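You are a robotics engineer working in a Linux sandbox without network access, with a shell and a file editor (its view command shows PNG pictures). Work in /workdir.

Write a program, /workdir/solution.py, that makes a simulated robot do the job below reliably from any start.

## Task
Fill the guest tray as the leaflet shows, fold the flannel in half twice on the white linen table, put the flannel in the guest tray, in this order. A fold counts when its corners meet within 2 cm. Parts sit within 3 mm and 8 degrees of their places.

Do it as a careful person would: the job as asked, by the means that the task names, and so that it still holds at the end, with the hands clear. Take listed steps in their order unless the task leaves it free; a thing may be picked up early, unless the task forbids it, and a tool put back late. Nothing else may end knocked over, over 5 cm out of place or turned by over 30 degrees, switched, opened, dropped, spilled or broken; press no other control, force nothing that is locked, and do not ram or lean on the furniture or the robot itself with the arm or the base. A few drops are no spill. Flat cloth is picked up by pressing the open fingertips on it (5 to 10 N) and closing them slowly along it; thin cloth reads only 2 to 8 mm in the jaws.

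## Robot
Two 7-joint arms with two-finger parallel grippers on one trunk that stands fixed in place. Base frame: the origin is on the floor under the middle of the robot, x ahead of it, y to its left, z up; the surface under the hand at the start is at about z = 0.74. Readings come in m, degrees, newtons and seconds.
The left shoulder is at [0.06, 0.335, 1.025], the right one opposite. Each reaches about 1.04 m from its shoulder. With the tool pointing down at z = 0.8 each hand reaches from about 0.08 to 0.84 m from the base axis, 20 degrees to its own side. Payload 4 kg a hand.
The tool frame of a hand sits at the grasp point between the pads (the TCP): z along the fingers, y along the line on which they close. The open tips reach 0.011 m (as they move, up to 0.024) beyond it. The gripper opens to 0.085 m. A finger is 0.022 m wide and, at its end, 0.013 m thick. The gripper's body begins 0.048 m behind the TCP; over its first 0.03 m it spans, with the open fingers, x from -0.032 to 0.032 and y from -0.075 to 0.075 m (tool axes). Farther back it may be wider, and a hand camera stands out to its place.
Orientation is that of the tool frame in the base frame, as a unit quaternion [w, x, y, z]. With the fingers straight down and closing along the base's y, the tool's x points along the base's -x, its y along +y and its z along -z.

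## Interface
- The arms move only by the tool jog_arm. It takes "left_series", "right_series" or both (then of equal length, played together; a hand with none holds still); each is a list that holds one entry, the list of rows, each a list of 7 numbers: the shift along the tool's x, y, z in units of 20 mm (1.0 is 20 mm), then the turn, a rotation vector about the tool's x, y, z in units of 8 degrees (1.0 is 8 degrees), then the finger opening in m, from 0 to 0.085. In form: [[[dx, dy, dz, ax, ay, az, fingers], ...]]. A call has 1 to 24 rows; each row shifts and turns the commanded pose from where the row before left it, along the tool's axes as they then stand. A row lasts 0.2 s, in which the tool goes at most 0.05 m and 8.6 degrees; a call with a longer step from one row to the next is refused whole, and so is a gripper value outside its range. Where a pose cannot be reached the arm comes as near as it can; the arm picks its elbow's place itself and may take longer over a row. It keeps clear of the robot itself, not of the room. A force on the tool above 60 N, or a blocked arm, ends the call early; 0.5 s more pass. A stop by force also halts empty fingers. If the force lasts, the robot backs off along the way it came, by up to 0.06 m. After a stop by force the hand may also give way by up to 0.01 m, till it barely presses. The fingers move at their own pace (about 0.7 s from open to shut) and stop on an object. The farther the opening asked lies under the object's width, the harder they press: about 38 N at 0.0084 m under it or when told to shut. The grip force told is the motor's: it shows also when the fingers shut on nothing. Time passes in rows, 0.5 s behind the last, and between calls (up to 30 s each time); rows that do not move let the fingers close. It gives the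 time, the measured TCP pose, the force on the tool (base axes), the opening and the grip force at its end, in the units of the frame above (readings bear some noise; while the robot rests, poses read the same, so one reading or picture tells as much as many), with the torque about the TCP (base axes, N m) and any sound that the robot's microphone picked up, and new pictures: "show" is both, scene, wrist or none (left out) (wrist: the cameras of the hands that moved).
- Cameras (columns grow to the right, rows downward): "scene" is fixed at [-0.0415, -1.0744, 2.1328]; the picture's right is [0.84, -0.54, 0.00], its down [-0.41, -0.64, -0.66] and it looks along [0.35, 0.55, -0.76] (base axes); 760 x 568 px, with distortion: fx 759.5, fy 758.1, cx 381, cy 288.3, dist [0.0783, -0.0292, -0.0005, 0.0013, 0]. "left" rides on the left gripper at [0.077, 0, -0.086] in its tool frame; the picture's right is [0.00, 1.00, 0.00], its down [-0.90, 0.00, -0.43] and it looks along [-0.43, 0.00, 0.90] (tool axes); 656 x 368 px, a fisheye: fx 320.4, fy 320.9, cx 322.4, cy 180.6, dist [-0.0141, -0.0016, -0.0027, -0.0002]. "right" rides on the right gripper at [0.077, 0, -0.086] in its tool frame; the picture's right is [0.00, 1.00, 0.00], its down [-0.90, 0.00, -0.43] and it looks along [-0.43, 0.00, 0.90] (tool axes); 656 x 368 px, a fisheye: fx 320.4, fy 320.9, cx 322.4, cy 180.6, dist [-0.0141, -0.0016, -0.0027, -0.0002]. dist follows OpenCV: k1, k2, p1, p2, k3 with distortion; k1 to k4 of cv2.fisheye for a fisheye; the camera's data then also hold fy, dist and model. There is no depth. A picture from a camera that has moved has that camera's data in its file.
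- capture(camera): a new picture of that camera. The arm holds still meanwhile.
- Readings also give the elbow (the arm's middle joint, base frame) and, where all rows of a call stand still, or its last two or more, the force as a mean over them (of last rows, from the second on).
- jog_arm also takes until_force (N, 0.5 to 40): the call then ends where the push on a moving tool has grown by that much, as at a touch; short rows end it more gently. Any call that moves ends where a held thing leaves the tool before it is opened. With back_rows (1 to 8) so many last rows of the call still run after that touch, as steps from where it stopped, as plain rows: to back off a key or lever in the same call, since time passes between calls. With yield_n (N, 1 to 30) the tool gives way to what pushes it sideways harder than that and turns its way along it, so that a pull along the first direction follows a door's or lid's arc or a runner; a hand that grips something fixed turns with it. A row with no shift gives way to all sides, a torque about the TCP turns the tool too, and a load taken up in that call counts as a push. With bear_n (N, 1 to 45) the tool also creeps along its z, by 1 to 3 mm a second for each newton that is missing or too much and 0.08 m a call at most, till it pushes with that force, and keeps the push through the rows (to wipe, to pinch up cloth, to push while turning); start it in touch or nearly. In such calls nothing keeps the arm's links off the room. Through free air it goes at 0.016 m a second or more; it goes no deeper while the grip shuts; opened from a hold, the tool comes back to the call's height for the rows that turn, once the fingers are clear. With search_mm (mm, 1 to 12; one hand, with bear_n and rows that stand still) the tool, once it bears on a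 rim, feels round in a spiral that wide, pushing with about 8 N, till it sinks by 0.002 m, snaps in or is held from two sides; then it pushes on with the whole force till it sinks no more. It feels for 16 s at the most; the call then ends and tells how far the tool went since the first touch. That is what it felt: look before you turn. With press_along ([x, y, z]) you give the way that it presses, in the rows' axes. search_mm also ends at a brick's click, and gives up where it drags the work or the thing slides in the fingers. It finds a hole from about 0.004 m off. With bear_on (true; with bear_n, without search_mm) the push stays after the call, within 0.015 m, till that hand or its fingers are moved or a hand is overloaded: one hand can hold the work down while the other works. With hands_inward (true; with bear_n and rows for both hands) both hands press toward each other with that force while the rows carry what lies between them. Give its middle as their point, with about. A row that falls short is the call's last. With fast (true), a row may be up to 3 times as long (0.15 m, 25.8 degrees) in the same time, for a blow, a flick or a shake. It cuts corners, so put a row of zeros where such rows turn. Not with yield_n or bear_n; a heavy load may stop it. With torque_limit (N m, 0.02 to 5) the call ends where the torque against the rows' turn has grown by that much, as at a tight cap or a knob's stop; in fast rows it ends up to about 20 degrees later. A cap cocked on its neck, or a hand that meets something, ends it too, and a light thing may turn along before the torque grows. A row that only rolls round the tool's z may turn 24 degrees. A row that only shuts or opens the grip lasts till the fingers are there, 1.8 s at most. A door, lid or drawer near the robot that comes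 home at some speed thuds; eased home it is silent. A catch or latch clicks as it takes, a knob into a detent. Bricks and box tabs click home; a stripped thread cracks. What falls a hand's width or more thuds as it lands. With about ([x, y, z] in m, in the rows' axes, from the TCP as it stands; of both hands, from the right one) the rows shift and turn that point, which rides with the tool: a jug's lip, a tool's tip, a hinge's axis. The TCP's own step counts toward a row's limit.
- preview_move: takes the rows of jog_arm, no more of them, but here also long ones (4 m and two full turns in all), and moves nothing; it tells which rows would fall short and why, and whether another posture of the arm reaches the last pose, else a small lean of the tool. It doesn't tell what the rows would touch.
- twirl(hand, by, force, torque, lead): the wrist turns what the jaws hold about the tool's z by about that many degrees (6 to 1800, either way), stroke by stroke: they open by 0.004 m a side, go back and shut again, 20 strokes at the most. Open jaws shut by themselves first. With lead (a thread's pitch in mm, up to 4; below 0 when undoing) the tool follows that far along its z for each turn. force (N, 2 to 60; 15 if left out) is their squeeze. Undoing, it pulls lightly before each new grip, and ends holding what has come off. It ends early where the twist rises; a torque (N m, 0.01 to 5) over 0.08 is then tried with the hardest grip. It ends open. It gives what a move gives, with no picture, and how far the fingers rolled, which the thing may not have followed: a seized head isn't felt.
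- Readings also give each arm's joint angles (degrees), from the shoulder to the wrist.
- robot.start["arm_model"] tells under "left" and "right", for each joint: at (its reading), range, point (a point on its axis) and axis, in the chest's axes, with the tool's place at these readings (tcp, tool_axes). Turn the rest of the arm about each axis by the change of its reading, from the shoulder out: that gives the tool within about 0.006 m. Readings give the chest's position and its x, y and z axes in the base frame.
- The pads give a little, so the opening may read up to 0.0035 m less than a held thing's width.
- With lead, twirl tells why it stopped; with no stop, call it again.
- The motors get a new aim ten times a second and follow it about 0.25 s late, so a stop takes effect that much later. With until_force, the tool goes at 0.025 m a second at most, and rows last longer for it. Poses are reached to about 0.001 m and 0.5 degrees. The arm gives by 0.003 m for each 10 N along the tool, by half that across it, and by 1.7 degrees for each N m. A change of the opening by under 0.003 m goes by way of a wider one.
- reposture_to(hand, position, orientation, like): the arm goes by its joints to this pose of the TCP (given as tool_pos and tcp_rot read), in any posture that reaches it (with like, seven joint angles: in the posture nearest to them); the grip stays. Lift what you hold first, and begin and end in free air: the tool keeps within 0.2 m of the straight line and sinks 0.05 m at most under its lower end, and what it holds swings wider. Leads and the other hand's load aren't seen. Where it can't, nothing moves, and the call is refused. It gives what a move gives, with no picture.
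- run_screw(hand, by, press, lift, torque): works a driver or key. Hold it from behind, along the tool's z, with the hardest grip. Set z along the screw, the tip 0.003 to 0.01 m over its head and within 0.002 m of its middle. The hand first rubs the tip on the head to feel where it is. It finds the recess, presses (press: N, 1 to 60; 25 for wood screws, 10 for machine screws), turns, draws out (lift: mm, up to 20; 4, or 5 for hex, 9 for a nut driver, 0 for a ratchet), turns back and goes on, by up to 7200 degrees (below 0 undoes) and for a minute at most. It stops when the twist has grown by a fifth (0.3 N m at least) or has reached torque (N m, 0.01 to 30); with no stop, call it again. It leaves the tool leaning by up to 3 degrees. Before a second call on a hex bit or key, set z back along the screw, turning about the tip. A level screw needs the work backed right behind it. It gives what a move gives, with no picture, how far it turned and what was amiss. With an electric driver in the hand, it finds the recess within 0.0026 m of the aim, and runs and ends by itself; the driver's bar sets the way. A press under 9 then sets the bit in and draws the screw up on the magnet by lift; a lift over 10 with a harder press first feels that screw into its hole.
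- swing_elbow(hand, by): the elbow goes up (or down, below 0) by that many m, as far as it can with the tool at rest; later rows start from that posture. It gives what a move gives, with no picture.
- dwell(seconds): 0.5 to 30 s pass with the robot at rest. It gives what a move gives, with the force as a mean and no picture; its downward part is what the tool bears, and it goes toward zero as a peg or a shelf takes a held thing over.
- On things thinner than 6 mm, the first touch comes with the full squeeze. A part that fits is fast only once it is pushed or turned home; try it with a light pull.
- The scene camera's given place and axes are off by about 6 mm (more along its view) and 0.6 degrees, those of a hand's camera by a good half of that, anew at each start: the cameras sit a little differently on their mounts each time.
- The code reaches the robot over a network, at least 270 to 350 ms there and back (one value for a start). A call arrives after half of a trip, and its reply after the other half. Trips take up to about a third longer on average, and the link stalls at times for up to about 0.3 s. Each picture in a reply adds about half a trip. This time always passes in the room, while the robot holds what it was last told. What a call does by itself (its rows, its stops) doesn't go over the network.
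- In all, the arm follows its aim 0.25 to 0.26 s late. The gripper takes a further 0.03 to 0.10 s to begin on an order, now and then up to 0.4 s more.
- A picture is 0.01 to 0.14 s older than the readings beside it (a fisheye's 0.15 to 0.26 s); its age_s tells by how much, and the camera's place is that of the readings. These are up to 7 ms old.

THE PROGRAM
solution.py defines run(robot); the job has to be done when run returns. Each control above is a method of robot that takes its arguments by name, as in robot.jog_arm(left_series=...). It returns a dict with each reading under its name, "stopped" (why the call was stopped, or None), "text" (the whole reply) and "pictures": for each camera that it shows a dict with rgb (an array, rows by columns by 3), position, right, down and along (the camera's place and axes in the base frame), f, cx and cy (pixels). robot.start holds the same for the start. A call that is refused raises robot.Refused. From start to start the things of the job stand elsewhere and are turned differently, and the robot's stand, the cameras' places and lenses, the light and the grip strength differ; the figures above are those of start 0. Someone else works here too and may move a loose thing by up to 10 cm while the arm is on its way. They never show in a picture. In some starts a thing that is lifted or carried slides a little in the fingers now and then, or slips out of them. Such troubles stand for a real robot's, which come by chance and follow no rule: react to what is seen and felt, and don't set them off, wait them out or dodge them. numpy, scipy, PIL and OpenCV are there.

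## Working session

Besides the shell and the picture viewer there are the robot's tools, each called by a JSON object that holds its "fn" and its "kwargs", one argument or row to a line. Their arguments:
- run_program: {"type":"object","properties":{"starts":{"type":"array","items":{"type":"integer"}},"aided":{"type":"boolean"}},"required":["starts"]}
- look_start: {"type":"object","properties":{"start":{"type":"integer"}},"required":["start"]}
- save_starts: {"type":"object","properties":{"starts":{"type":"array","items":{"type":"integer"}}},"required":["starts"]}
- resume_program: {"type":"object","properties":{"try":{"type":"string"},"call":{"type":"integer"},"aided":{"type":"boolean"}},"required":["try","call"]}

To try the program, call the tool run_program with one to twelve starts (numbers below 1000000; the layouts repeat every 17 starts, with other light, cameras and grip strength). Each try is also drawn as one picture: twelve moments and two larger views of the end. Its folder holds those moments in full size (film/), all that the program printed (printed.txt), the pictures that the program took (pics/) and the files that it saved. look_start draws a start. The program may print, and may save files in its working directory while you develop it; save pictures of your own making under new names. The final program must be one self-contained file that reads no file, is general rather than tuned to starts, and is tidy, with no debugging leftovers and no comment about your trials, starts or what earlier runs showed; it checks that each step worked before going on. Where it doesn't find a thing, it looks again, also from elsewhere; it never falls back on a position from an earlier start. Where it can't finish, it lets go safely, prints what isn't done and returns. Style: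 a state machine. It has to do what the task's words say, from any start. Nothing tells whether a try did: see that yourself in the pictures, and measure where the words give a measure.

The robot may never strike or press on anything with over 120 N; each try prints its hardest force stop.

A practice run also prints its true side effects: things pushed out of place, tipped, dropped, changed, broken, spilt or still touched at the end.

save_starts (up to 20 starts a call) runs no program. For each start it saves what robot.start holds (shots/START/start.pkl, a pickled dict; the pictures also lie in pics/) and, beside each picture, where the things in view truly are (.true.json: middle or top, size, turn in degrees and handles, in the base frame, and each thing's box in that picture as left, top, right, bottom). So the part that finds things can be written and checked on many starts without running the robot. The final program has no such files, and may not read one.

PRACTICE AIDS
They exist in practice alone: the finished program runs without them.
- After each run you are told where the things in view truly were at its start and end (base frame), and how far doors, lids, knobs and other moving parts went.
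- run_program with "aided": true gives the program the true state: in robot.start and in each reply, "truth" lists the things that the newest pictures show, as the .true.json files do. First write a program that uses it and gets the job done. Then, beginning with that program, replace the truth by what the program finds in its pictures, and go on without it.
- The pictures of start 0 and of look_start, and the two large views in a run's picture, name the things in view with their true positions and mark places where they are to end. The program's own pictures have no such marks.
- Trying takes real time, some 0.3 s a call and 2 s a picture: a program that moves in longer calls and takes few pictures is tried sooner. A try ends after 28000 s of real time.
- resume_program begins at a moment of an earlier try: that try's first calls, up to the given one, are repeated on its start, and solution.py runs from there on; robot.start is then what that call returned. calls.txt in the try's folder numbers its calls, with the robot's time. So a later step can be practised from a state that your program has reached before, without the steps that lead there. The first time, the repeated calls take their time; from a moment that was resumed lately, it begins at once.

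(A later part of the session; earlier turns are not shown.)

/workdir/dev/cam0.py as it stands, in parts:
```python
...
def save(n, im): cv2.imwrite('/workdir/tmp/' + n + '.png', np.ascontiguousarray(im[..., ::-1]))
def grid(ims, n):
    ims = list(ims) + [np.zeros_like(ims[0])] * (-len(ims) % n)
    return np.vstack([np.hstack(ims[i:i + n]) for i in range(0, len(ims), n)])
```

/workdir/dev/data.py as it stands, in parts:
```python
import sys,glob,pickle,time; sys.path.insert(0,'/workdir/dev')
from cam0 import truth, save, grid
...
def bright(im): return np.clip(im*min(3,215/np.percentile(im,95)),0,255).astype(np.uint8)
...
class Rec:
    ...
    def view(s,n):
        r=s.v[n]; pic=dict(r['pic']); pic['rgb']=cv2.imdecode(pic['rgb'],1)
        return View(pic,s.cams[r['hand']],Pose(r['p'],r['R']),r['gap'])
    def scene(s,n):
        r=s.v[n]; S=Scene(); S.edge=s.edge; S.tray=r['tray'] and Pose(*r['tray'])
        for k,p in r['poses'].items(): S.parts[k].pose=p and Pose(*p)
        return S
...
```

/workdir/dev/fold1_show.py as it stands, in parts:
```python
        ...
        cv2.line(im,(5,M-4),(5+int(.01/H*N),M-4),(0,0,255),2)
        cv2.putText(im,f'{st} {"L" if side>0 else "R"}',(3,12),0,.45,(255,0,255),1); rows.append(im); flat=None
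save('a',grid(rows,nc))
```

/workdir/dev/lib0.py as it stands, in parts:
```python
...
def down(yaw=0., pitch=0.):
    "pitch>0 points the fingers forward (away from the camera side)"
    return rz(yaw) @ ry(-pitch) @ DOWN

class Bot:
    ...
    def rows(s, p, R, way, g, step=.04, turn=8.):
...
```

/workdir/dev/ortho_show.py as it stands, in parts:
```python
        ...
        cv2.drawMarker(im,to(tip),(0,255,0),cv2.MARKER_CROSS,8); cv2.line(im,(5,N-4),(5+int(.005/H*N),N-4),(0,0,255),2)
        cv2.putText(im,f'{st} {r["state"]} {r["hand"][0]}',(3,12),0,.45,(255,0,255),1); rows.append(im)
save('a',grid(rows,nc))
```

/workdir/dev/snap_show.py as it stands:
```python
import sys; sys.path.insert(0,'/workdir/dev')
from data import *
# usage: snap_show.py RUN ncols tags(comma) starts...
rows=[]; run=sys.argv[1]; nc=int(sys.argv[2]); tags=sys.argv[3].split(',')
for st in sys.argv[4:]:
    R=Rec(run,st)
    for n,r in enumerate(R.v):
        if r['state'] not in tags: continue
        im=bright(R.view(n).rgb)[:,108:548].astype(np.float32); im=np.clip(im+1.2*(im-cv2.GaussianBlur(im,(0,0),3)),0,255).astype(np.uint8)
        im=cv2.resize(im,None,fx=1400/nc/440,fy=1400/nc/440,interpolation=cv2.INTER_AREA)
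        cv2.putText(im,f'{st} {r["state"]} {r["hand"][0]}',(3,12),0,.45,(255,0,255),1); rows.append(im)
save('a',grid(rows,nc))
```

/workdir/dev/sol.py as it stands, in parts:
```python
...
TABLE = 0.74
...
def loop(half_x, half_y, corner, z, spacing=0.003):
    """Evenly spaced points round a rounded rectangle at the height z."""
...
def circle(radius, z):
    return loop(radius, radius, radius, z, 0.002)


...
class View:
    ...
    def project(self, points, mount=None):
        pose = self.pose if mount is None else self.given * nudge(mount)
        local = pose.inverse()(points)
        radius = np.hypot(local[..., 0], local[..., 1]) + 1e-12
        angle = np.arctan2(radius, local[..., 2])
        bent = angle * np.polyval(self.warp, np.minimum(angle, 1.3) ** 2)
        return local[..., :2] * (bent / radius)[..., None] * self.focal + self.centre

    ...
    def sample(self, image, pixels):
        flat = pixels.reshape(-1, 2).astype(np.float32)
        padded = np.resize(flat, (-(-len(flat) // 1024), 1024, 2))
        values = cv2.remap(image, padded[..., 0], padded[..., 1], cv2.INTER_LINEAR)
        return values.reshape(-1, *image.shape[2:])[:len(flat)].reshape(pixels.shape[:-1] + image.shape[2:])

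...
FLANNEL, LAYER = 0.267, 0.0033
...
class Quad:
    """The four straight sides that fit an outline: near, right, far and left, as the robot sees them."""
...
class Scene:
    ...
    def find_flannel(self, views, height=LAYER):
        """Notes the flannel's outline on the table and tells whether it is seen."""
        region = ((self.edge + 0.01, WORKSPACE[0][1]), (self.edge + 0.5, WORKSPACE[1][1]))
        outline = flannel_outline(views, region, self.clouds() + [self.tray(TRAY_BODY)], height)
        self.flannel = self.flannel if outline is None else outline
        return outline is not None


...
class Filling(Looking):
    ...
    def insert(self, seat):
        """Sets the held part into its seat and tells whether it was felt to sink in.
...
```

View /workdir/tmp/a.png

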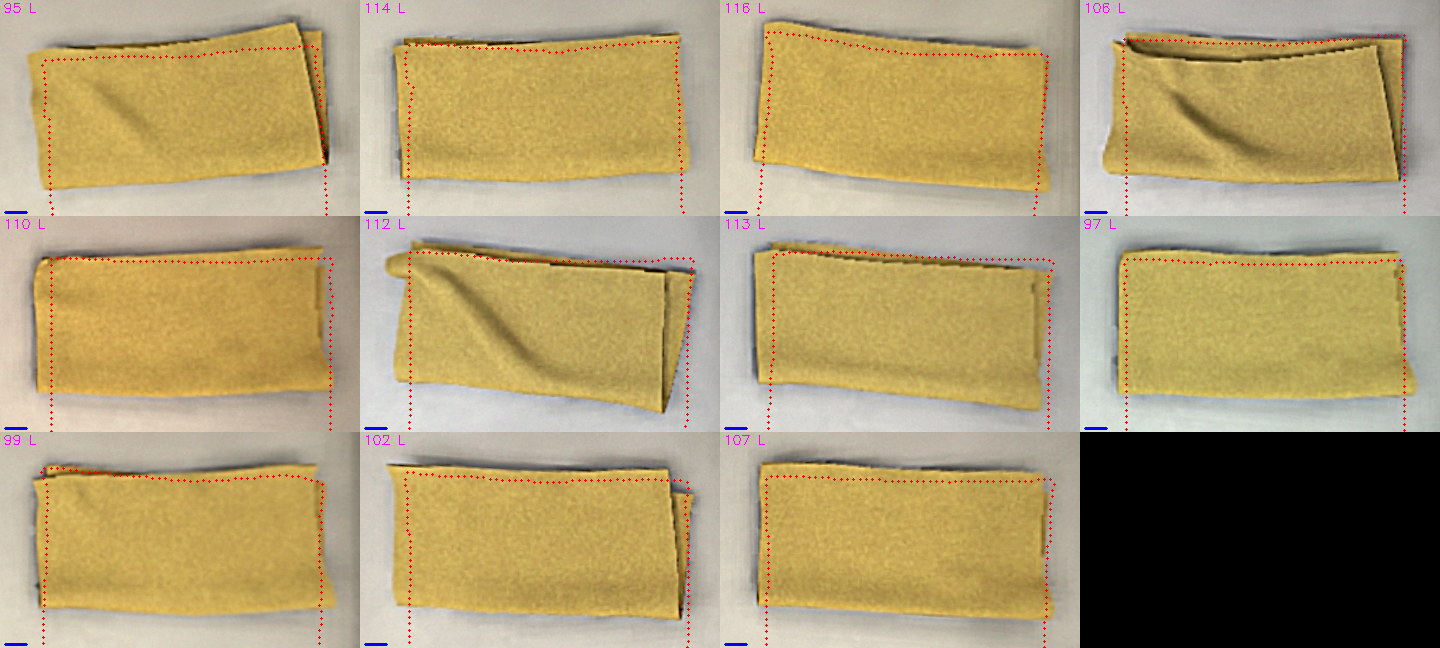

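```bash
cd /workdir; python3 dev/snap_show.py 056 4 down2 95 114 116 106 110 112 113 97 99 102 107
```

```text
Run 038: one-handed END fold shears the strip's layers (25 mm) - bad.
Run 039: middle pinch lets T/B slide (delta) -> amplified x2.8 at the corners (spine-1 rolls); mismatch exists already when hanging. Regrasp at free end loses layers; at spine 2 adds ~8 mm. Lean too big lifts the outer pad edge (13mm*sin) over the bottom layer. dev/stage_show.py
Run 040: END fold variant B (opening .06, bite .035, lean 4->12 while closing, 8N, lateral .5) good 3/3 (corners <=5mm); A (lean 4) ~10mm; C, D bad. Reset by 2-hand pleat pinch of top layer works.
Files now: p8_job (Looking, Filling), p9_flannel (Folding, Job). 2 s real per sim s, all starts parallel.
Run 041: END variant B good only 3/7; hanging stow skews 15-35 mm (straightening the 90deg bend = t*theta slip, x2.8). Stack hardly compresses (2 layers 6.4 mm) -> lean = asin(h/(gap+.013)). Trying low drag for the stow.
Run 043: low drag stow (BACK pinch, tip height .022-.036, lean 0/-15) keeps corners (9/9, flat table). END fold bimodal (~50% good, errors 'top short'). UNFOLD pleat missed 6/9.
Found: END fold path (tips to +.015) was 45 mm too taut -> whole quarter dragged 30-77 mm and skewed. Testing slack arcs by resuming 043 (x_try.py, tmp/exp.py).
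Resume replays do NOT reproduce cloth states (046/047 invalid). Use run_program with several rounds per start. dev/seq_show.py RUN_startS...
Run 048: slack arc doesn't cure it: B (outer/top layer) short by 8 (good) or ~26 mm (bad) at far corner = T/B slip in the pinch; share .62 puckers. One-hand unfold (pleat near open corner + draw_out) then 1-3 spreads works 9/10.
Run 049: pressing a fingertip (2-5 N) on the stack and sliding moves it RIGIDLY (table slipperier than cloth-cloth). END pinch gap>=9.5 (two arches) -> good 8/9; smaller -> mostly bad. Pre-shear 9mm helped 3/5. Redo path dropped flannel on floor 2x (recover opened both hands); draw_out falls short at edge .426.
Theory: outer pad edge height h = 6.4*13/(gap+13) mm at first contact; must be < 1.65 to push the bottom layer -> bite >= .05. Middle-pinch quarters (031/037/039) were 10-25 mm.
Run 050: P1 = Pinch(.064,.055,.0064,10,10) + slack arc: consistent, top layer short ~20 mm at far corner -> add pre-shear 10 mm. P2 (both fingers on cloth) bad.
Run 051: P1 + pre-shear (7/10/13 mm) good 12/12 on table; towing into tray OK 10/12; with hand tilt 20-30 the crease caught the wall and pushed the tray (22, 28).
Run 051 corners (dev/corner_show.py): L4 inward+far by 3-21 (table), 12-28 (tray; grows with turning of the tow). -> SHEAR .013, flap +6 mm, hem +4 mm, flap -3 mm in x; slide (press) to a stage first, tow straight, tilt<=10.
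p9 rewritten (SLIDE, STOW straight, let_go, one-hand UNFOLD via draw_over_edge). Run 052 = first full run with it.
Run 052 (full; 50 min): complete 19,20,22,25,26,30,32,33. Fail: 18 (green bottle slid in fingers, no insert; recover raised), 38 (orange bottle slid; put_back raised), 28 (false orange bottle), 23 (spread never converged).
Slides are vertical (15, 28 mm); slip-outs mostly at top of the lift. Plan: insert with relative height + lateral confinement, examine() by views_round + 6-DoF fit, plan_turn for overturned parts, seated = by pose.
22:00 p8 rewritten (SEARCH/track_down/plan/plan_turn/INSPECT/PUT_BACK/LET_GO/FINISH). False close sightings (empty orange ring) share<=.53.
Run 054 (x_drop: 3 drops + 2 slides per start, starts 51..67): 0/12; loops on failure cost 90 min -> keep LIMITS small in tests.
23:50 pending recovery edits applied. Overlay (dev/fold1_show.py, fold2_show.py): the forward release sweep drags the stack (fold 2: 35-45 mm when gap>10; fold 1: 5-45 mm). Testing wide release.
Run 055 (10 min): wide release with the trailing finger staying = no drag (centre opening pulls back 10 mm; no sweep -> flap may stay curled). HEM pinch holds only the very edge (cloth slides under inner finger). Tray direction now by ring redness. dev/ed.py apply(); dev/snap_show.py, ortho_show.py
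```

View /workdir/tmp/a.png

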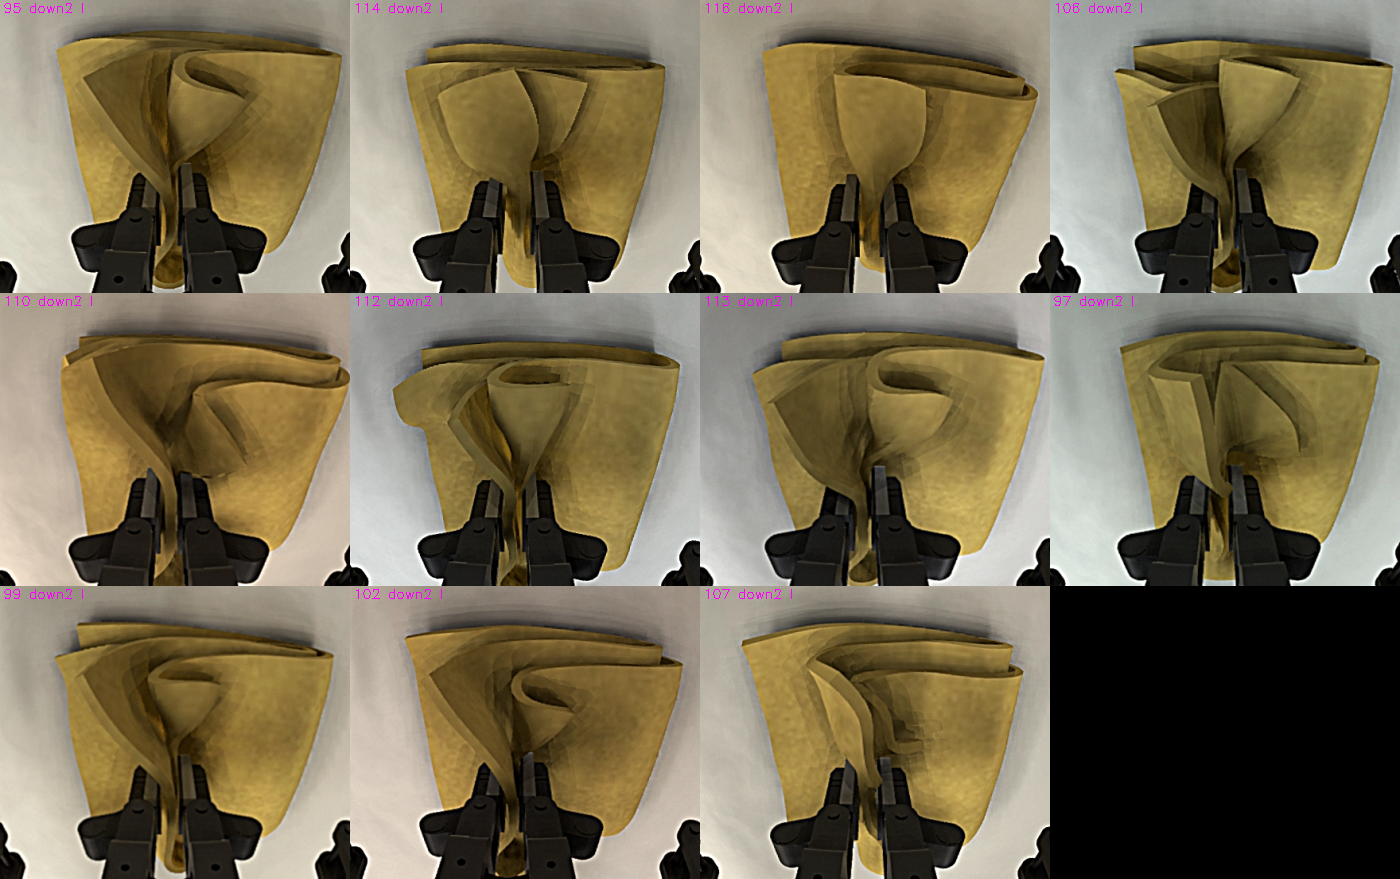

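```bash
cd /workdir; cat dev/x_log.py; cat dev/p3_view.py | sed -n 1,140p
```

```text
# ---- development logging (not part of the final program) ----
import pickle, sys, time, traceback
LOG = open('log.txt', 'w'); REC = []; CUR = {}
def L(*a):
    print('%6.1f' % CUR['job'].arms.reply['t'], *a, file=LOG, flush=True)
def ps(P): return None if P is None else (P.p, P.R)
def mm(v): return '[' + ' '.join('%.1f' % (x * 1e3) for x in v) + ']'
def dg(R): return '[' + ' '.join('%.1f' % x for x in np.degrees(Rotation.from_matrix(R).as_rotvec())) + ']'
_view = Arms.view
def view(self, hand):
    v = _view(self, hand); j = CUR['job']; v.n = len(REC)
    REC.append(dict(hand=hand, pic={k: x for k, x in self.reply['pictures'][hand].items()}, p=v.tool.p, R=v.tool.R, gap=v.opening, t=self.reply['t'],
                    tag=sys._getframe(1).f_code.co_name + '<' + sys._getframe(2).f_code.co_name, state=CUR.get('state'), part=j.part and j.part.name, hold=ps(j.hold), tray=ps(j.scene.tray),
                    poses={n: ps(p.pose) for n, p in j.scene.parts.items()}, truth=self.reply.get('truth'), flannel=j.scene.flannel, folds=j.folds, call=CUR['calls']))
    L('view', v.n, hand, 'call', CUR['calls']); return v
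Arms.view = view
_call = Arms.call
def call(self, control, **k):
    _call(self, control, **k); CUR['calls'] += 1; reply = self.reply; hands = [h for h in SIDE if h + '_series' in k or k.get('hand') == h]
    if control != 'jog_arm': L('  ' + control)
    if reply['stopped'] or any(np.linalg.norm(reply[h + '_contact_force']) > 2.5 for h in hands) or 'short' in reply['text']:
        L('  call', CUR['calls'], (reply['stopped'] or '').split('hand): ')[-1][:28], *['%s %s F%s T%s gap %.1f' % (h[0], mm(self.tool(h).p), list(map(float, reply[h + '_contact_force'])), list(map(float, reply[h + '_wrist_torque'])), self.gap(h) * 1e3) for h in hands])
    TEXT.write('--- %d\n%s\n' % (CUR['calls'], reply['text']))
TEXT = open('texts.txt', 'w'); Arms.call = call
_fit = fit
def fit(views, edges, pose, play, *a, **k):
    m = _fit(views, edges, pose, play, *a, **k); who = sys._getframe(1).f_code.co_name
    if who == 'confirm': who = sys._getframe(2).f_code.co_name
    if who not in ('sightings', 'find_standing', '<listcomp>'):
        fr = k.get('frame') or Pose(pose.p)
        d = fr.inverse() * m.pose * pose.inverse() * fr
        name = 'tray' if edges is TRAY_EDGES else next((n for n, p in CUR['job'].scene.parts.items() if p.edges[1:] and p.edges[1] is edges[-1] or p.edges is edges), '?')
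        L('  fit', who, name, [getattr(v, 'n', None) for v in views], 'share %.2f n %d' % (m.share, m.count), 'd', mm(d.p), dg(d.R))
    return m
def traced(name):
    f = getattr(Job, name)
    def g(self, *a):
        CUR['state'] = name; L(name.upper(), 'call', CUR['calls'])
        try: r = f(self, *a)
        except Setback as e:
            L('SETBACK', e); raise
        if name == 'assess':
            q = self.quad; L('  quad', self.folds, mm(q.centre), mm(q.sides), 'yaw %.1f blunt 0 ragged %.1f area %.2f' % (q.yaw, q.raggedness * 1e3, cv2.contourArea(self.scene.flannel.astype(np.float32)) / FLANNEL ** 2), r.name)
        if name == 'assess' and self.folds == 2:
            inside = self.scene.over_tray(on_table(q.centre)); REC[-1]['target'] = on_table(q.centre, .012 + .006 * inside); REC[-1]['state'] = 'tray' if inside else r.name.lower()
        if name == 'choose' and r is State.PICK:
            c = self.carry; L('  plan', self.part.name, c.hand, 'price %.1f tilt %.0f' % (c.price, 180 - c.pick.lean), '>%.0f' % (180 - c.place.lean), 'w %.3f lean %.0f>%.0f' % (c.width, self.part.pose.lean, c.goal.lean), 'facing %.0f>%.0f' % (facing_of(c.pick), facing_of(c.place)), 'from', mm(self.part.pose.p), 'to', mm(c.goal.p))
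        return r
    setattr(Job, name, g)
for s in State:
    if hasattr(Job, s.name.lower()): traced(s.name.lower())
_sightings = Scene.sightings
def sightings(self, views, part, region):
    t0 = time.process_time(); r = _sightings(self, views, part, region)
    L('  sightings', part.name, [v.n for v in views], '%.0fs' % (time.process_time() - t0), *['%s lean %.0f' % (mm(p(part.middle)), p.lean) for p in r[:3]]); return r
Scene.sightings = sightings
_rub = Job.rub
def rub(self, hand, *a, **k):
    try: _rub(self, hand, *a, **k)
    finally: L('  pinch', hand, 'gap %.1f' % (self.arms.gap(hand) * 1e3), 'tip', mm(self.arms.tool(hand)((0, 0, .024))))
Job.rub = rub
def run(robot):
    j = CUR['job'] = Job(robot); CUR['calls'] = 0
    try: globals().get('dev_run', Job.run)(j)
    except Exception as e:
        traceback.print_exc(file=LOG); LOG.flush(); print('EXC', repr(e)[:150])
    finally:
        for r in REC: r['pic']['rgb'] = cv2.imencode('.png', np.asarray(r['pic']['rgb']))[1]
        pickle.dump(dict(views=REC, cams={h: (c.mount, c.white) for h, c in j.arms.cameras.items()}, tray=ps(j.scene.tray), edge=j.scene.edge), open('rec.pkl', 'wb'))


# ---------------------------------------------------------------------------
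# Pictures
# ---------------------------------------------------------------------------

# Hue, its spread, the least saturation and the greatest brightness.
COLOURS = {"wood": (61, 6.5, 0.3, 2.0), "yellow": (76, 8.5, 0.42, 2.0), "orange": (53.5, 6.5, 0.4, 2.0),
           "brown": (45, 10, 0.16, 0.55), "pink": (26, 16, 0.12, 2.0), "green": (156, 22, 0.14, 2.0),
           "teal": (-151, 14, 0.3, 2.0), "blue": (-115, 16, 0.2, 2.0)}


def gaze(target, facing, distance, slant=0.0):
    """The tool pose whose camera looks at `target`; `slant` swings the look towards `facing`."""
    R = pointing(facing, np.degrees(np.arcsin(-CAMERA_AXIS[0])) + slant)
    return Pose(np.asarray(target) - R @ (distance * CAMERA_AXIS + CAMERA), R)


class Camera:
    """What is learnt about one hand camera: how it sits on its mount, and its colour cast."""

    def __init__(self):
        self.mount = np.zeros(6)
        self.white = None


def nudge(step):
    """The small motion given by a shift and a rotation vector."""
    return Pose(step[:3], Rotation.from_rotvec(step[3:]).as_matrix())


class Sheet:
    """A raster on the table: rows run along x, columns along y."""

    def __init__(self, low, high, cell):
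        self.low, self.cell = np.array(low[:2]), cell
        self.xy = np.stack(np.meshgrid(*(np.arange(a, b, cell) for a, b in zip(low[:2], high[:2])), indexing="ij"), -1)

    def points(self, height):
        return np.dstack([self.xy, np.full(self.xy.shape[:2], TABLE + height)])

    def lay(self, views, image_of, height):
        """The views' images as they fall on the plane at `height`, averaged, and where any is seen."""
        total, count = np.zeros((2, *self.xy.shape[:2]), np.float32)
        for view in views:
            pixels = view.project(self.points(height))
            seen = view.sees(pixels)
            total += seen * view.sample(image_of(view).astype(np.float32), pixels)
            count += seen
        return total / np.maximum(count, 1), count > 0

    def stencil(self, prism, yaw, reach):
        """The distance from the prism's side for the cells around a middle one."""
        ticks = np.arange(-int(reach / self.cell), int(reach / self.cell) + 1) * self.cell
        return distance_to_side(prism, np.stack(np.meshgrid(ticks, ticks, indexing="ij"), -1) @ rot("z", yaw)[:2, :2])


class View:
    """One picture of a hand camera."""

    def __init__(self, picture, camera, tool, opening):
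        self.rgb, self.camera, self.tool = np.asarray(picture["rgb"]), camera, tool
        # The place that comes with the picture is offset against the tool's reading, which the hand goes by.
        self.given = Pose(tool(CAMERA), np.array([picture[k] for k in ("right", "down", "along")]).T)
        self.focal = np.array([picture["f"], picture["fy"]])
        self.centre = np.array([picture["cx"], picture["cy"]])
        self.warp = np.r_[np.asarray(picture["dist"])[::-1], 1.0]
        self.opening = opening
        self.clear = self.clear_of_hand()
        self.tones = self.balanced()

    @property
    def pose(self):
        return self.given * nudge(self.camera.mount)

    def project(self, points, mount=None):
        pose = self.pose if mount is None else self.given * nudge(mount)
        local = pose.inverse()(points)
        radius = np.hypot(local[..., 0], local[..., 1]) + 1e-12
        angle = np.arctan2(radius, local[..., 2])
        bent = angle * np.polyval(self.warp, np.minimum(angle, 1.3) ** 2)
        return local[..., :2] * (bent / radius)[..., None] * self.focal + self.centre

    def silhouette(self, clouds, grow=0):
        """The pixels covered by convex clouds of points."""
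        mask = np.zeros(self.rgb.shape[:2], np.uint8)
        for cloud in clouds:
            cv2.fillConvexPoly(mask, cv2.convexHull(np.round(self.project(cloud)).astype(np.int32)), 1)
        return cv2.dilate(mask, np.ones((2 * grow + 1,) * 2, np.uint8)) > 0

    def clear_of_hand(self):
        """The pixels that show the room rather than the hand or the lens's rim."""
        y, tip = self.opening / 2, tip_reach(self.opening)
        clouds = [self.tool(list(product(*box))) for box in hand_boxes(self.opening)[:6]]
        clouds.append(self.tool(list(product((-0.02, 0.02), (-0.035, 0.035), (-0.052, -0.07)))))
        for side in (-1, 1):
            link = [(x, side * at, z) for x in (-0.019, 0.019) for at, z in
                    ((y, tip - 0.044), (y + 0.014, tip - 0.044), (0.006, -0.077), (0.02, -0.077))]
            clouds.append(self.tool(link))
        rows, columns = np.indices(self.rgb.shape[:2])
        inside = np.hypot(columns - self.centre[0], rows - self.centre[1]) < 315
        inside[:3] = inside[-3:] = False
        return inside & ~self.silhouette(clouds, 4 if self.camera.mount.any() else 14)

    def balanced(self):
        """Brightness, red against green and yellow against blue, with the table's white as (1, 0, 0)."""
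        smooth = cv2.GaussianBlur(self.rgb.astype(np.float32), (0, 0), 0.7)
        if self.camera.white is None:
            pixels = self.project(Sheet((0.45, -0.5), (0.78, 0.6), 0.01).points(0.0))
            colours = self.sample(smooth, pixels[self.sees(pixels)])
            white = np.median(colours[colours[:, 2] >= np.percentile(colours[:, 2], 70)], axis=0)
            self.camera.white = white / white.mean()
        red, green, blue = cv2.split(smooth / self.camera.white)
        level = max(10.0, np.percentile(np.maximum(red, green)[self.clear], 75))
        return np.dstack([(red + green + blue) / 3, red - green, (red + green) / 2 - blue]) / np.float32(level)

    @cached_property
    def colours(self):
        """Hue, saturation and brightness of each pixel."""
        light, reddish, yellowish = cv2.split(cv2.GaussianBlur(self.tones, (0, 0), 1.0))
        return np.degrees(np.arctan2(yellowish, reddish)), np.hypot(reddish, yellowish) / (light + 0.04), light

    def coloured(self, name):
        """The pixels that have the named colour."""
        hue, saturation, light = self.colours
        if name == "white":
            return (saturation < 0.15) & (light > 0.3)
        middle, spread, least, brightest = COLOURS[name]
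        return (np.abs(wrap(hue - middle)) < spread) & (saturation > least) & (light < brightest)

    def sample(self, image, pixels):
        flat = pixels.reshape(-1, 2).astype(np.float32)
        padded = np.resize(flat, (-(-len(flat) // 1024), 1024, 2))
        values = cv2.remap(image, padded[..., 0], padded[..., 1], cv2.INTER_LINEAR)
        return values.reshape(-1, *image.shape[2:])[:len(flat)].reshape(pixels.shape[:-1] + image.shape[2:])

    def sees(self, pixels, mask=None):
        return self.sample((self.clear if mask is None else mask).astype(np.uint8), pixels) > 0
```

```bash
cd /workdir; cat dev/p6_scene.py
```

```text
# ---------------------------------------------------------------------------
# What is known of the table
# ---------------------------------------------------------------------------

class Setback(Exception):
    """A step did not turn out as it should."""


class Scene:
    """The places of the table's edge, the tray, the parts and the flannel, kept up to date from views."""

    def __init__(self):
        self.edge = None
        self.tray = None
        self.flannel = None
        self.parts = {part.name: part for part in leaflet_parts()}

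    def seats(self, part):
        """The poses in which a part is in its place; the lid and the soap go by what holds them."""
        seat = self.tray * Pose(part.seat, rot("z", 90))
        holder = self.holder(part)
        if holder:
            seat = seat.shifted((holder.pose.p - self.tray(holder.seat)) * [1, 1, 0] * (0.5 if part.drop else 1))
        return [seat, seat * Pose(R=rot("z", 180))] if part.oblong else [seat]

    def holder(self, part):
        return next((other for other in self.parts.values()
                     if other.seat[:2] == part.seat[:2] and other.seat[2] < part.seat[2] and self.seated(other)), None)

    def seated(self, part):
        """Whether the part is known to be in its place; all but the soap are guided there by their seats."""
        def fits(seat):
            miss = part.pose(part.middle) - seat(part.middle)
            return (np.linalg.norm(miss[:2]) < (0.0025 if part.drop else 0.005) and abs(miss[2]) < 0.004
                    and (part.pose.angle_to(seat) if part.oblong else part.pose.lean) < 7)

        return part.pose is not None and any(map(fits, self.seats(part)))

    def waiting(self):
        """The parts that are not in their places."""
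        return [part for part in self.parts.values() if not self.seated(part)]

    def next_part(self):
        """The part to take next: one that has fallen over, else the leaflet's next; of the bottles, the one that goes farthest."""
        def rank(part):
            return (part.pose.lean < 7, part.step, not self.over_tray(part.pose.p),
                    -np.linalg.norm(self.tray(part.seat) - shoulder("right")))

        return min(self.waiting(), key=rank, default=None)

    def neighbours(self, part):
        """The parts that may be in the hand's way to a part, the nearest first."""
        distances = {other: np.linalg.norm(other.pose(other.middle) - part.pose(part.middle))
                     for other in self.parts.values() if other is not part and not self.covered(other)}
        return [other for other in sorted(distances, key=distances.get) if distances[other] < 0.08]

    def covered(self, part):
        """Whether another part lies on this one."""
        offsets = [other.pose(other.middle) - part.pose(part.middle) for other in self.parts.values() if other.pose]
        return any(np.linalg.norm(offset[:2]) < 0.025 and offset[2] > 0.005 for offset in offsets)

    def stops(self, part):
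        """Free points at which a part can be set down for a while: in the compartment, and the nearest on the table."""
        taken = [other.pose(other.middle)[:2] for other in self.parts.values() if other.pose and other is not part]
        taken += [] if self.flannel is None else list(self.flannel)
        spots = [on_table((self.edge + x, y)) for x, y in product((0.16, 0.24, 0.32), np.arange(-0.56, 0.0, 0.07))]
        spots = sorted((spot for spot in spots if not self.over_tray(spot, 0.06)),
                       key=lambda spot: np.linalg.norm(spot - part.pose.p))
        return [spot for spot in [self.tray(COMPARTMENT)] + spots
                if all(np.linalg.norm(spot[:2] - xy) > 0.085 for xy in taken)][:5]

    def over_tray(self, point, margin=0.0):
        return bool(np.all(np.abs(self.tray.inverse()(point)[:2]) < TRAY_HALF + margin))

    def in_compartment(self, places):
        """Whether all the places lie within the walls of the flannel's compartment."""
        local = self.tray.inverse()([on_table(xy) for xy in places]) - COMPARTMENT
        return bool(np.all(np.abs(local[:, :2]) < WALL))

    def clouds(self):
        """The bodies of the parts whose places are known."""
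        return [part.pose(cloud) for part in self.parts.values() if part.pose for cloud in part.bodies]

    def before(self, views, part, pose):
        """The bodies of the other parts that may hide a part at `pose` in the views."""
        def nearer(other):
            return any(np.linalg.norm(other.pose(other.middle) - view.pose.p) < np.linalg.norm(pose(part.middle) - view.pose.p)
                       for view in views)

        return [other.pose(cloud) for other in self.parts.values() if other.pose and other is not part and nearer(other)
                for cloud in other.bodies]

    def clutter(self, moving=None):
        clutter = Clutter(self.edge)
        for offset, prism in TRAY_PRISMS:
            clutter.add(self.tray * Pose(offset), [prism], 0.002 if prism.wall else 0.008)
        for part in self.parts.values():
            if part.pose and part is not moving:
                clutter.add(part.pose, part.prisms, 0.008 if moving and part is self.holder(moving) else 0.0)
        return clutter

    def move_tray(self, pose):
        """Notes a new pose of the tray; what is in it has gone along."""
        for part in self.parts.values():
            if self.tray and part.pose and self.over_tray(part.pose.p):
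                part.pose = pose * self.tray.inverse() * part.pose
        self.tray = pose

    def find_tray(self, views):
        guess = spot_tray(views)
        if guess is None:
            raise Setback("the tray is not in sight")
        self.move_tray(fit(views, TRAY_EDGES, guess, TURNING, (14, 8, 4)).pose)

    def check_tray(self, views, others=()):
        """Fits the tray anew; the others are what may hide it besides the parts."""
        match = fit(views, TRAY_EDGES, self.tray, TURNING, (8, 4, 2.5, 2), self.clouds() + list(others))
        if match.share < 0.55 and match.count > 30:
            raise Setback("the tray is not where it was")
        if match.count > 120:
            self.move_tray(match.pose)

    def check_part(self, views, part):
        """Fits a part anew near its known place and tells whether it is there."""
        match = confirm(views, part, part.pose, self.before(views, part, part.pose))
        part.pose = match.pose if match else part.pose
        return match is not None

    def region(self):
        """The corners of the part of the table that things may get to."""
        return np.array([(self.edge, WORKSPACE[0][1]), (self.edge + 0.66, self.tray.p[1] + 0.4)])

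    def find_standing(self, views, part):
        """Looks for a part that stands on the table, and notes its pose if there is no doubt about it."""
        part.pose = None
        spots = spot_part(views, part, 0, 0.0, self.region(), self.clouds() + [self.tray(TRAY_BODY)])
        matches = [confirm(views, part, spot, self.before(views, part, spot)) for spot in spots if not self.over_tray(spot.p)]
        best = max(filter(None, matches), key=lambda match: match.share, default=None)
        part.pose = best.pose if best and best.share > 0.6 else None

    def sightings(self, views, part, region):
        """The poses, of any kind, in which the part shows in the region: the likeliest first, and one for each place."""
        part.pose, options = None, []
        tray = self.tray(TRAY_BODY)[:, :2]
        on_tray = np.array([np.maximum(region[0], tray.min(0)), np.minimum(region[1], tray.max(0))])
        supports = {0.0: region}
        if np.all(on_tray[1] > on_tray[0]):
            supports.update(dict.fromkeys((TRAY_FLOOR, TRAY_DECK, part.seat[2]), on_tray))
        for rest, height in product(part.rests, supports):
            others = (self.clouds() if part.white else []) + ([] if height else [self.tray(TRAY_BODY)])
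            for spot in spot_part(views, part, rest, height, supports[height], others):
                for play, bonus in ((0.0, 0.08), (RISING, 0.04), (TIPPING, 0.0)):
                    match = confirm(views, part, spot, self.before(views, part, spot), play)
                    if match and match.share > 0.55:
                        options.append((match.share + bonus + 0.08 * (match.pose.lean < 45), match.pose))
        poses = []
        for _, pose in sorted(options, key=first_of, reverse=True):
            if all(np.linalg.norm(pose(part.middle) - other(part.middle)) > 0.05 for other in poses):
                poses.append(pose)
        return poses

    def find_flannel(self, views, height=LAYER):
        """Notes the flannel's outline on the table and tells whether it is seen."""
        region = ((self.edge + 0.01, WORKSPACE[0][1]), (self.edge + 0.5, WORKSPACE[1][1]))
        outline = flannel_outline(views, region, self.clouds() + [self.tray(TRAY_BODY)], height)
        self.flannel = self.flannel if outline is None else outline
        return outline is not None
```

```bash
cd /workdir; cat > dev/crease_show.py <<'E'
import sys; sys.path.insert(0,'/workdir/dev')
from data import *
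# usage: crease_show.py RUN ncols starts... : top view after fold 2; red = strip before, blue = outline just before the release
N=350; H=.105; rows=[]; run=sys.argv[1]; nc=int(sys.argv[2])
for st in sys.argv[3:]:
    R=Rec(run,st); strip=None; down=[]
    for n,r in enumerate(R.v):
        if r['folds']==1 and r['state']=='assess' and r['hand']=='left':
            S=R.scene(n)
            if S.find_flannel([R.view(n),R.view(n+1)],2*LAYER): strip=S.flannel; down=[]
        if r['state']=='down2':
            S=R.scene(n)
            if S.find_flannel([R.view(n)],.008): down.append(S.flannel)
        if r['folds']==2 and 'target' in r and strip is not None:
            v=R.view(n); t=np.array(r['target']); side=np.sign(t[1]-r['tray'][0][1]); t[2]=TABLE+.008
            a=np.linspace(H,-H,N); A,B=np.meshgrid(a,a,indexing='ij')
            im=v.sample(bright(v.rgb),v.project(np.dstack([t[0]+A,t[1]+side*B,np.full_like(A,t[2])])))
            im=im.astype(np.float32); im=np.clip(im+1.5*(im-cv2.GaussianBlur(im,(0,0),4)),0,255).astype(np.uint8)
            to=lambda p:(int((H-side*(p[1]-t[1]))/2/H*N),int((H-(p[0]-t[0]))/2/H*N))
            for p in strip[::3]: cv2.circle(im,to(p),1,(255,0,0),-1)
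            for d,c in zip(down[::-1],((0,0,255),(0,160,0),(0,200,200))):
                for p in d[::2]: cv2.circle(im,to(p),1,c,-1)
            q=Quad(strip).corners; cv2.line(im,to(q[:2].mean(0)),to(q[2:].mean(0)),(255,0,255),1)
            cv2.line(im,(5,N-4),(5+int(.01/H*N),N-4),(0,0,255),2)
            cv2.putText(im,f'{st} {"L" if side>0 else "R"}',(3,12),0,.45,(255,0,255),1); rows.append(im); strip=None
save('a',grid(rows,nc))
E
python3 dev/crease_show.py 056 4 95 114 116 106 110 112 113 97 99 102 107
```

```text
(no output)
```

View /workdir/tmp/a.png

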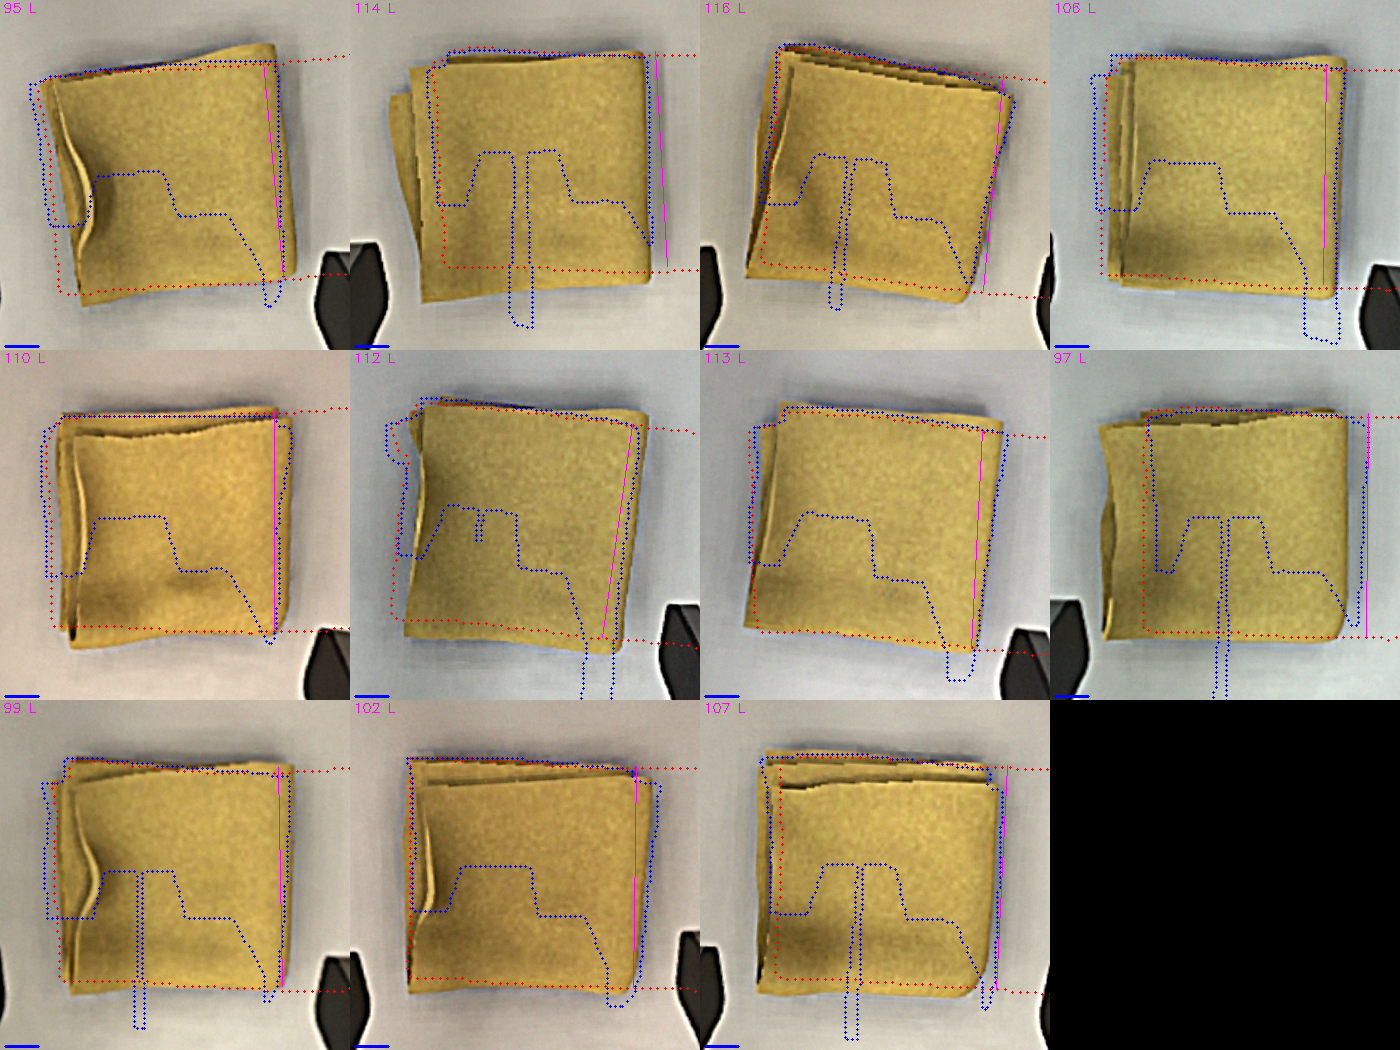

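```bash
cd /workdir
python3 - <<'E'
import sys,glob; sys.path.insert(0,'/workdir/dev')
from data import *
for d in sorted(glob.glob('/workdir/runs/055_*'))[:2]:
    R=Rec('055',d.split('start')[1]); print(d,[(r['state'],r['hand'][0]) for r in R.v[11:]])
print([d.split('start')[1] for d in sorted(glob.glob('/workdir/runs/055_*'))])
E
python3 dev/snap_show.py 056 6 pinched1 95 114 116 96 106 110 112 113 97 99 102 107
```

```text
/workdir/runs/055_start68 [('assess', 'l'), ('assess', 'r'), ('assess', 'l'), ('assess', 'r'), ('pinched1', 'l'), ('pinched1', 'r'), ('over1', 'l'), ('over1', 'r'), ('down1', 'l'), ('down1', 'r'), ('open1', 'l'), ('open1', 'r'), ('assess', 'l'), ('assess', 'r'), ('assess', 'l'), ('assess', 'r'), ('pinched2', 'l'), ('down2', 'l'), ('open2', 'l'), ('slide', 'l'), ('side', 'l')]
/workdir/runs/055_start72 [('assess', 'l'), ('assess', 'r'), ('assess', 'l'), ('assess', 'r'), ('pinched1', 'l'), ('pinched1', 'r'), ('over1', 'l'), ('over1', 'r'), ('down1', 'l'), ('down1', 'r'), ('open1', 'l'), ('open1', 'r'), ('assess', 'l'), ('assess', 'r'), ('assess', 'l'), ('assess', 'r'), ('pinched2', 'l'), ('down2', 'l'), ('open2', 'l'), ('slide', 'l'), ('side', 'l')]
['68', '72', '73', '76', '78', '79', '80', '82', '85', '89', '90', '93']
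```

View /workdir/tmp/a.png

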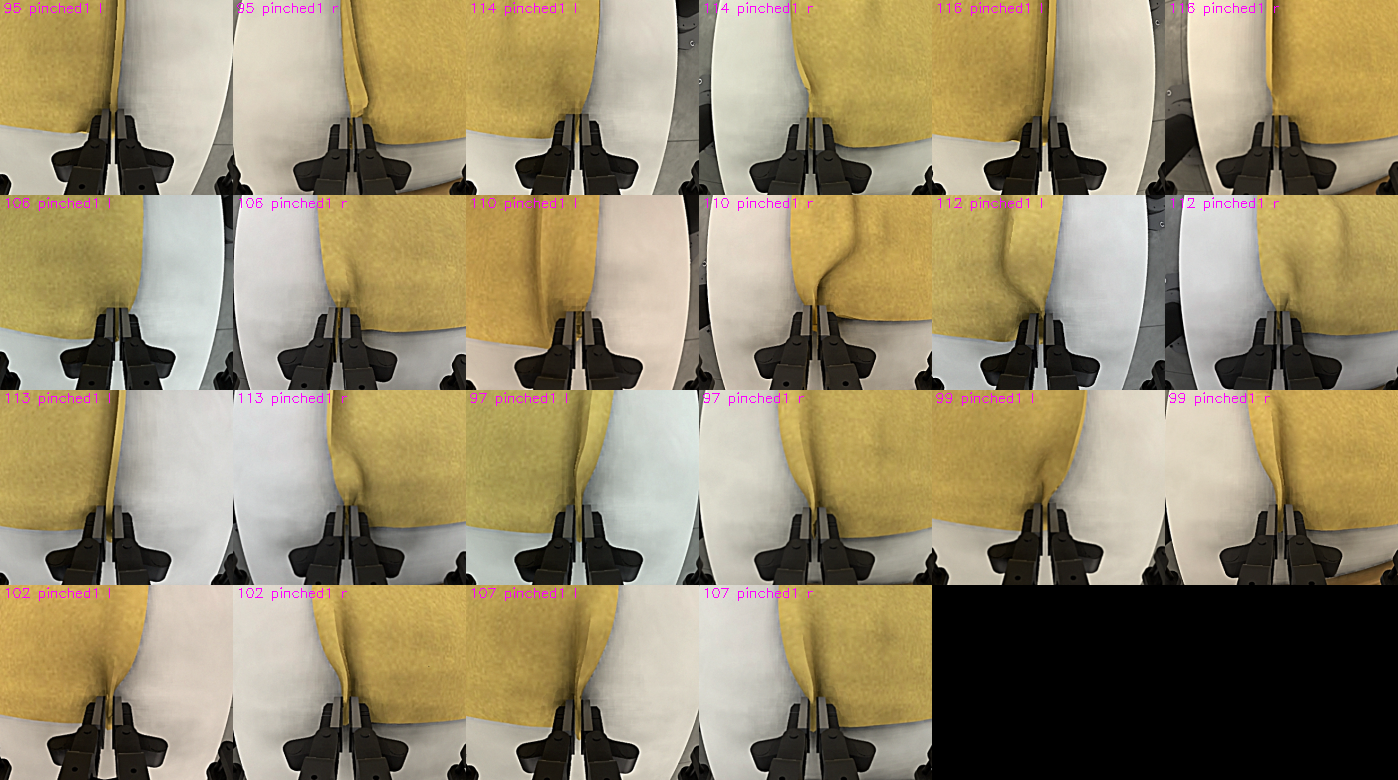

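```bash
cd /workdir; cat > tmp/t70.py <<'E'
import sys; sys.path.insert(0,'/workdir/dev')
from data import *
rows=[]
for st in (68,72,73):
    R=Rec('055',st)
    for n,r in enumerate(R.v):
        if r['state'] in ('over1','down1'):
            im=cv2.resize(bright(R.view(n).rgb),None,fx=.53,fy=.53,interpolation=cv2.INTER_AREA); cv2.putText(im,f'{st} {r["state"]} {r["hand"][0]}',(3,12),0,.45,(255,0,255),1); rows.append(im)
save('a',grid(rows,4))
E
python3 tmp/t70.py
```

```text
(no output)
```

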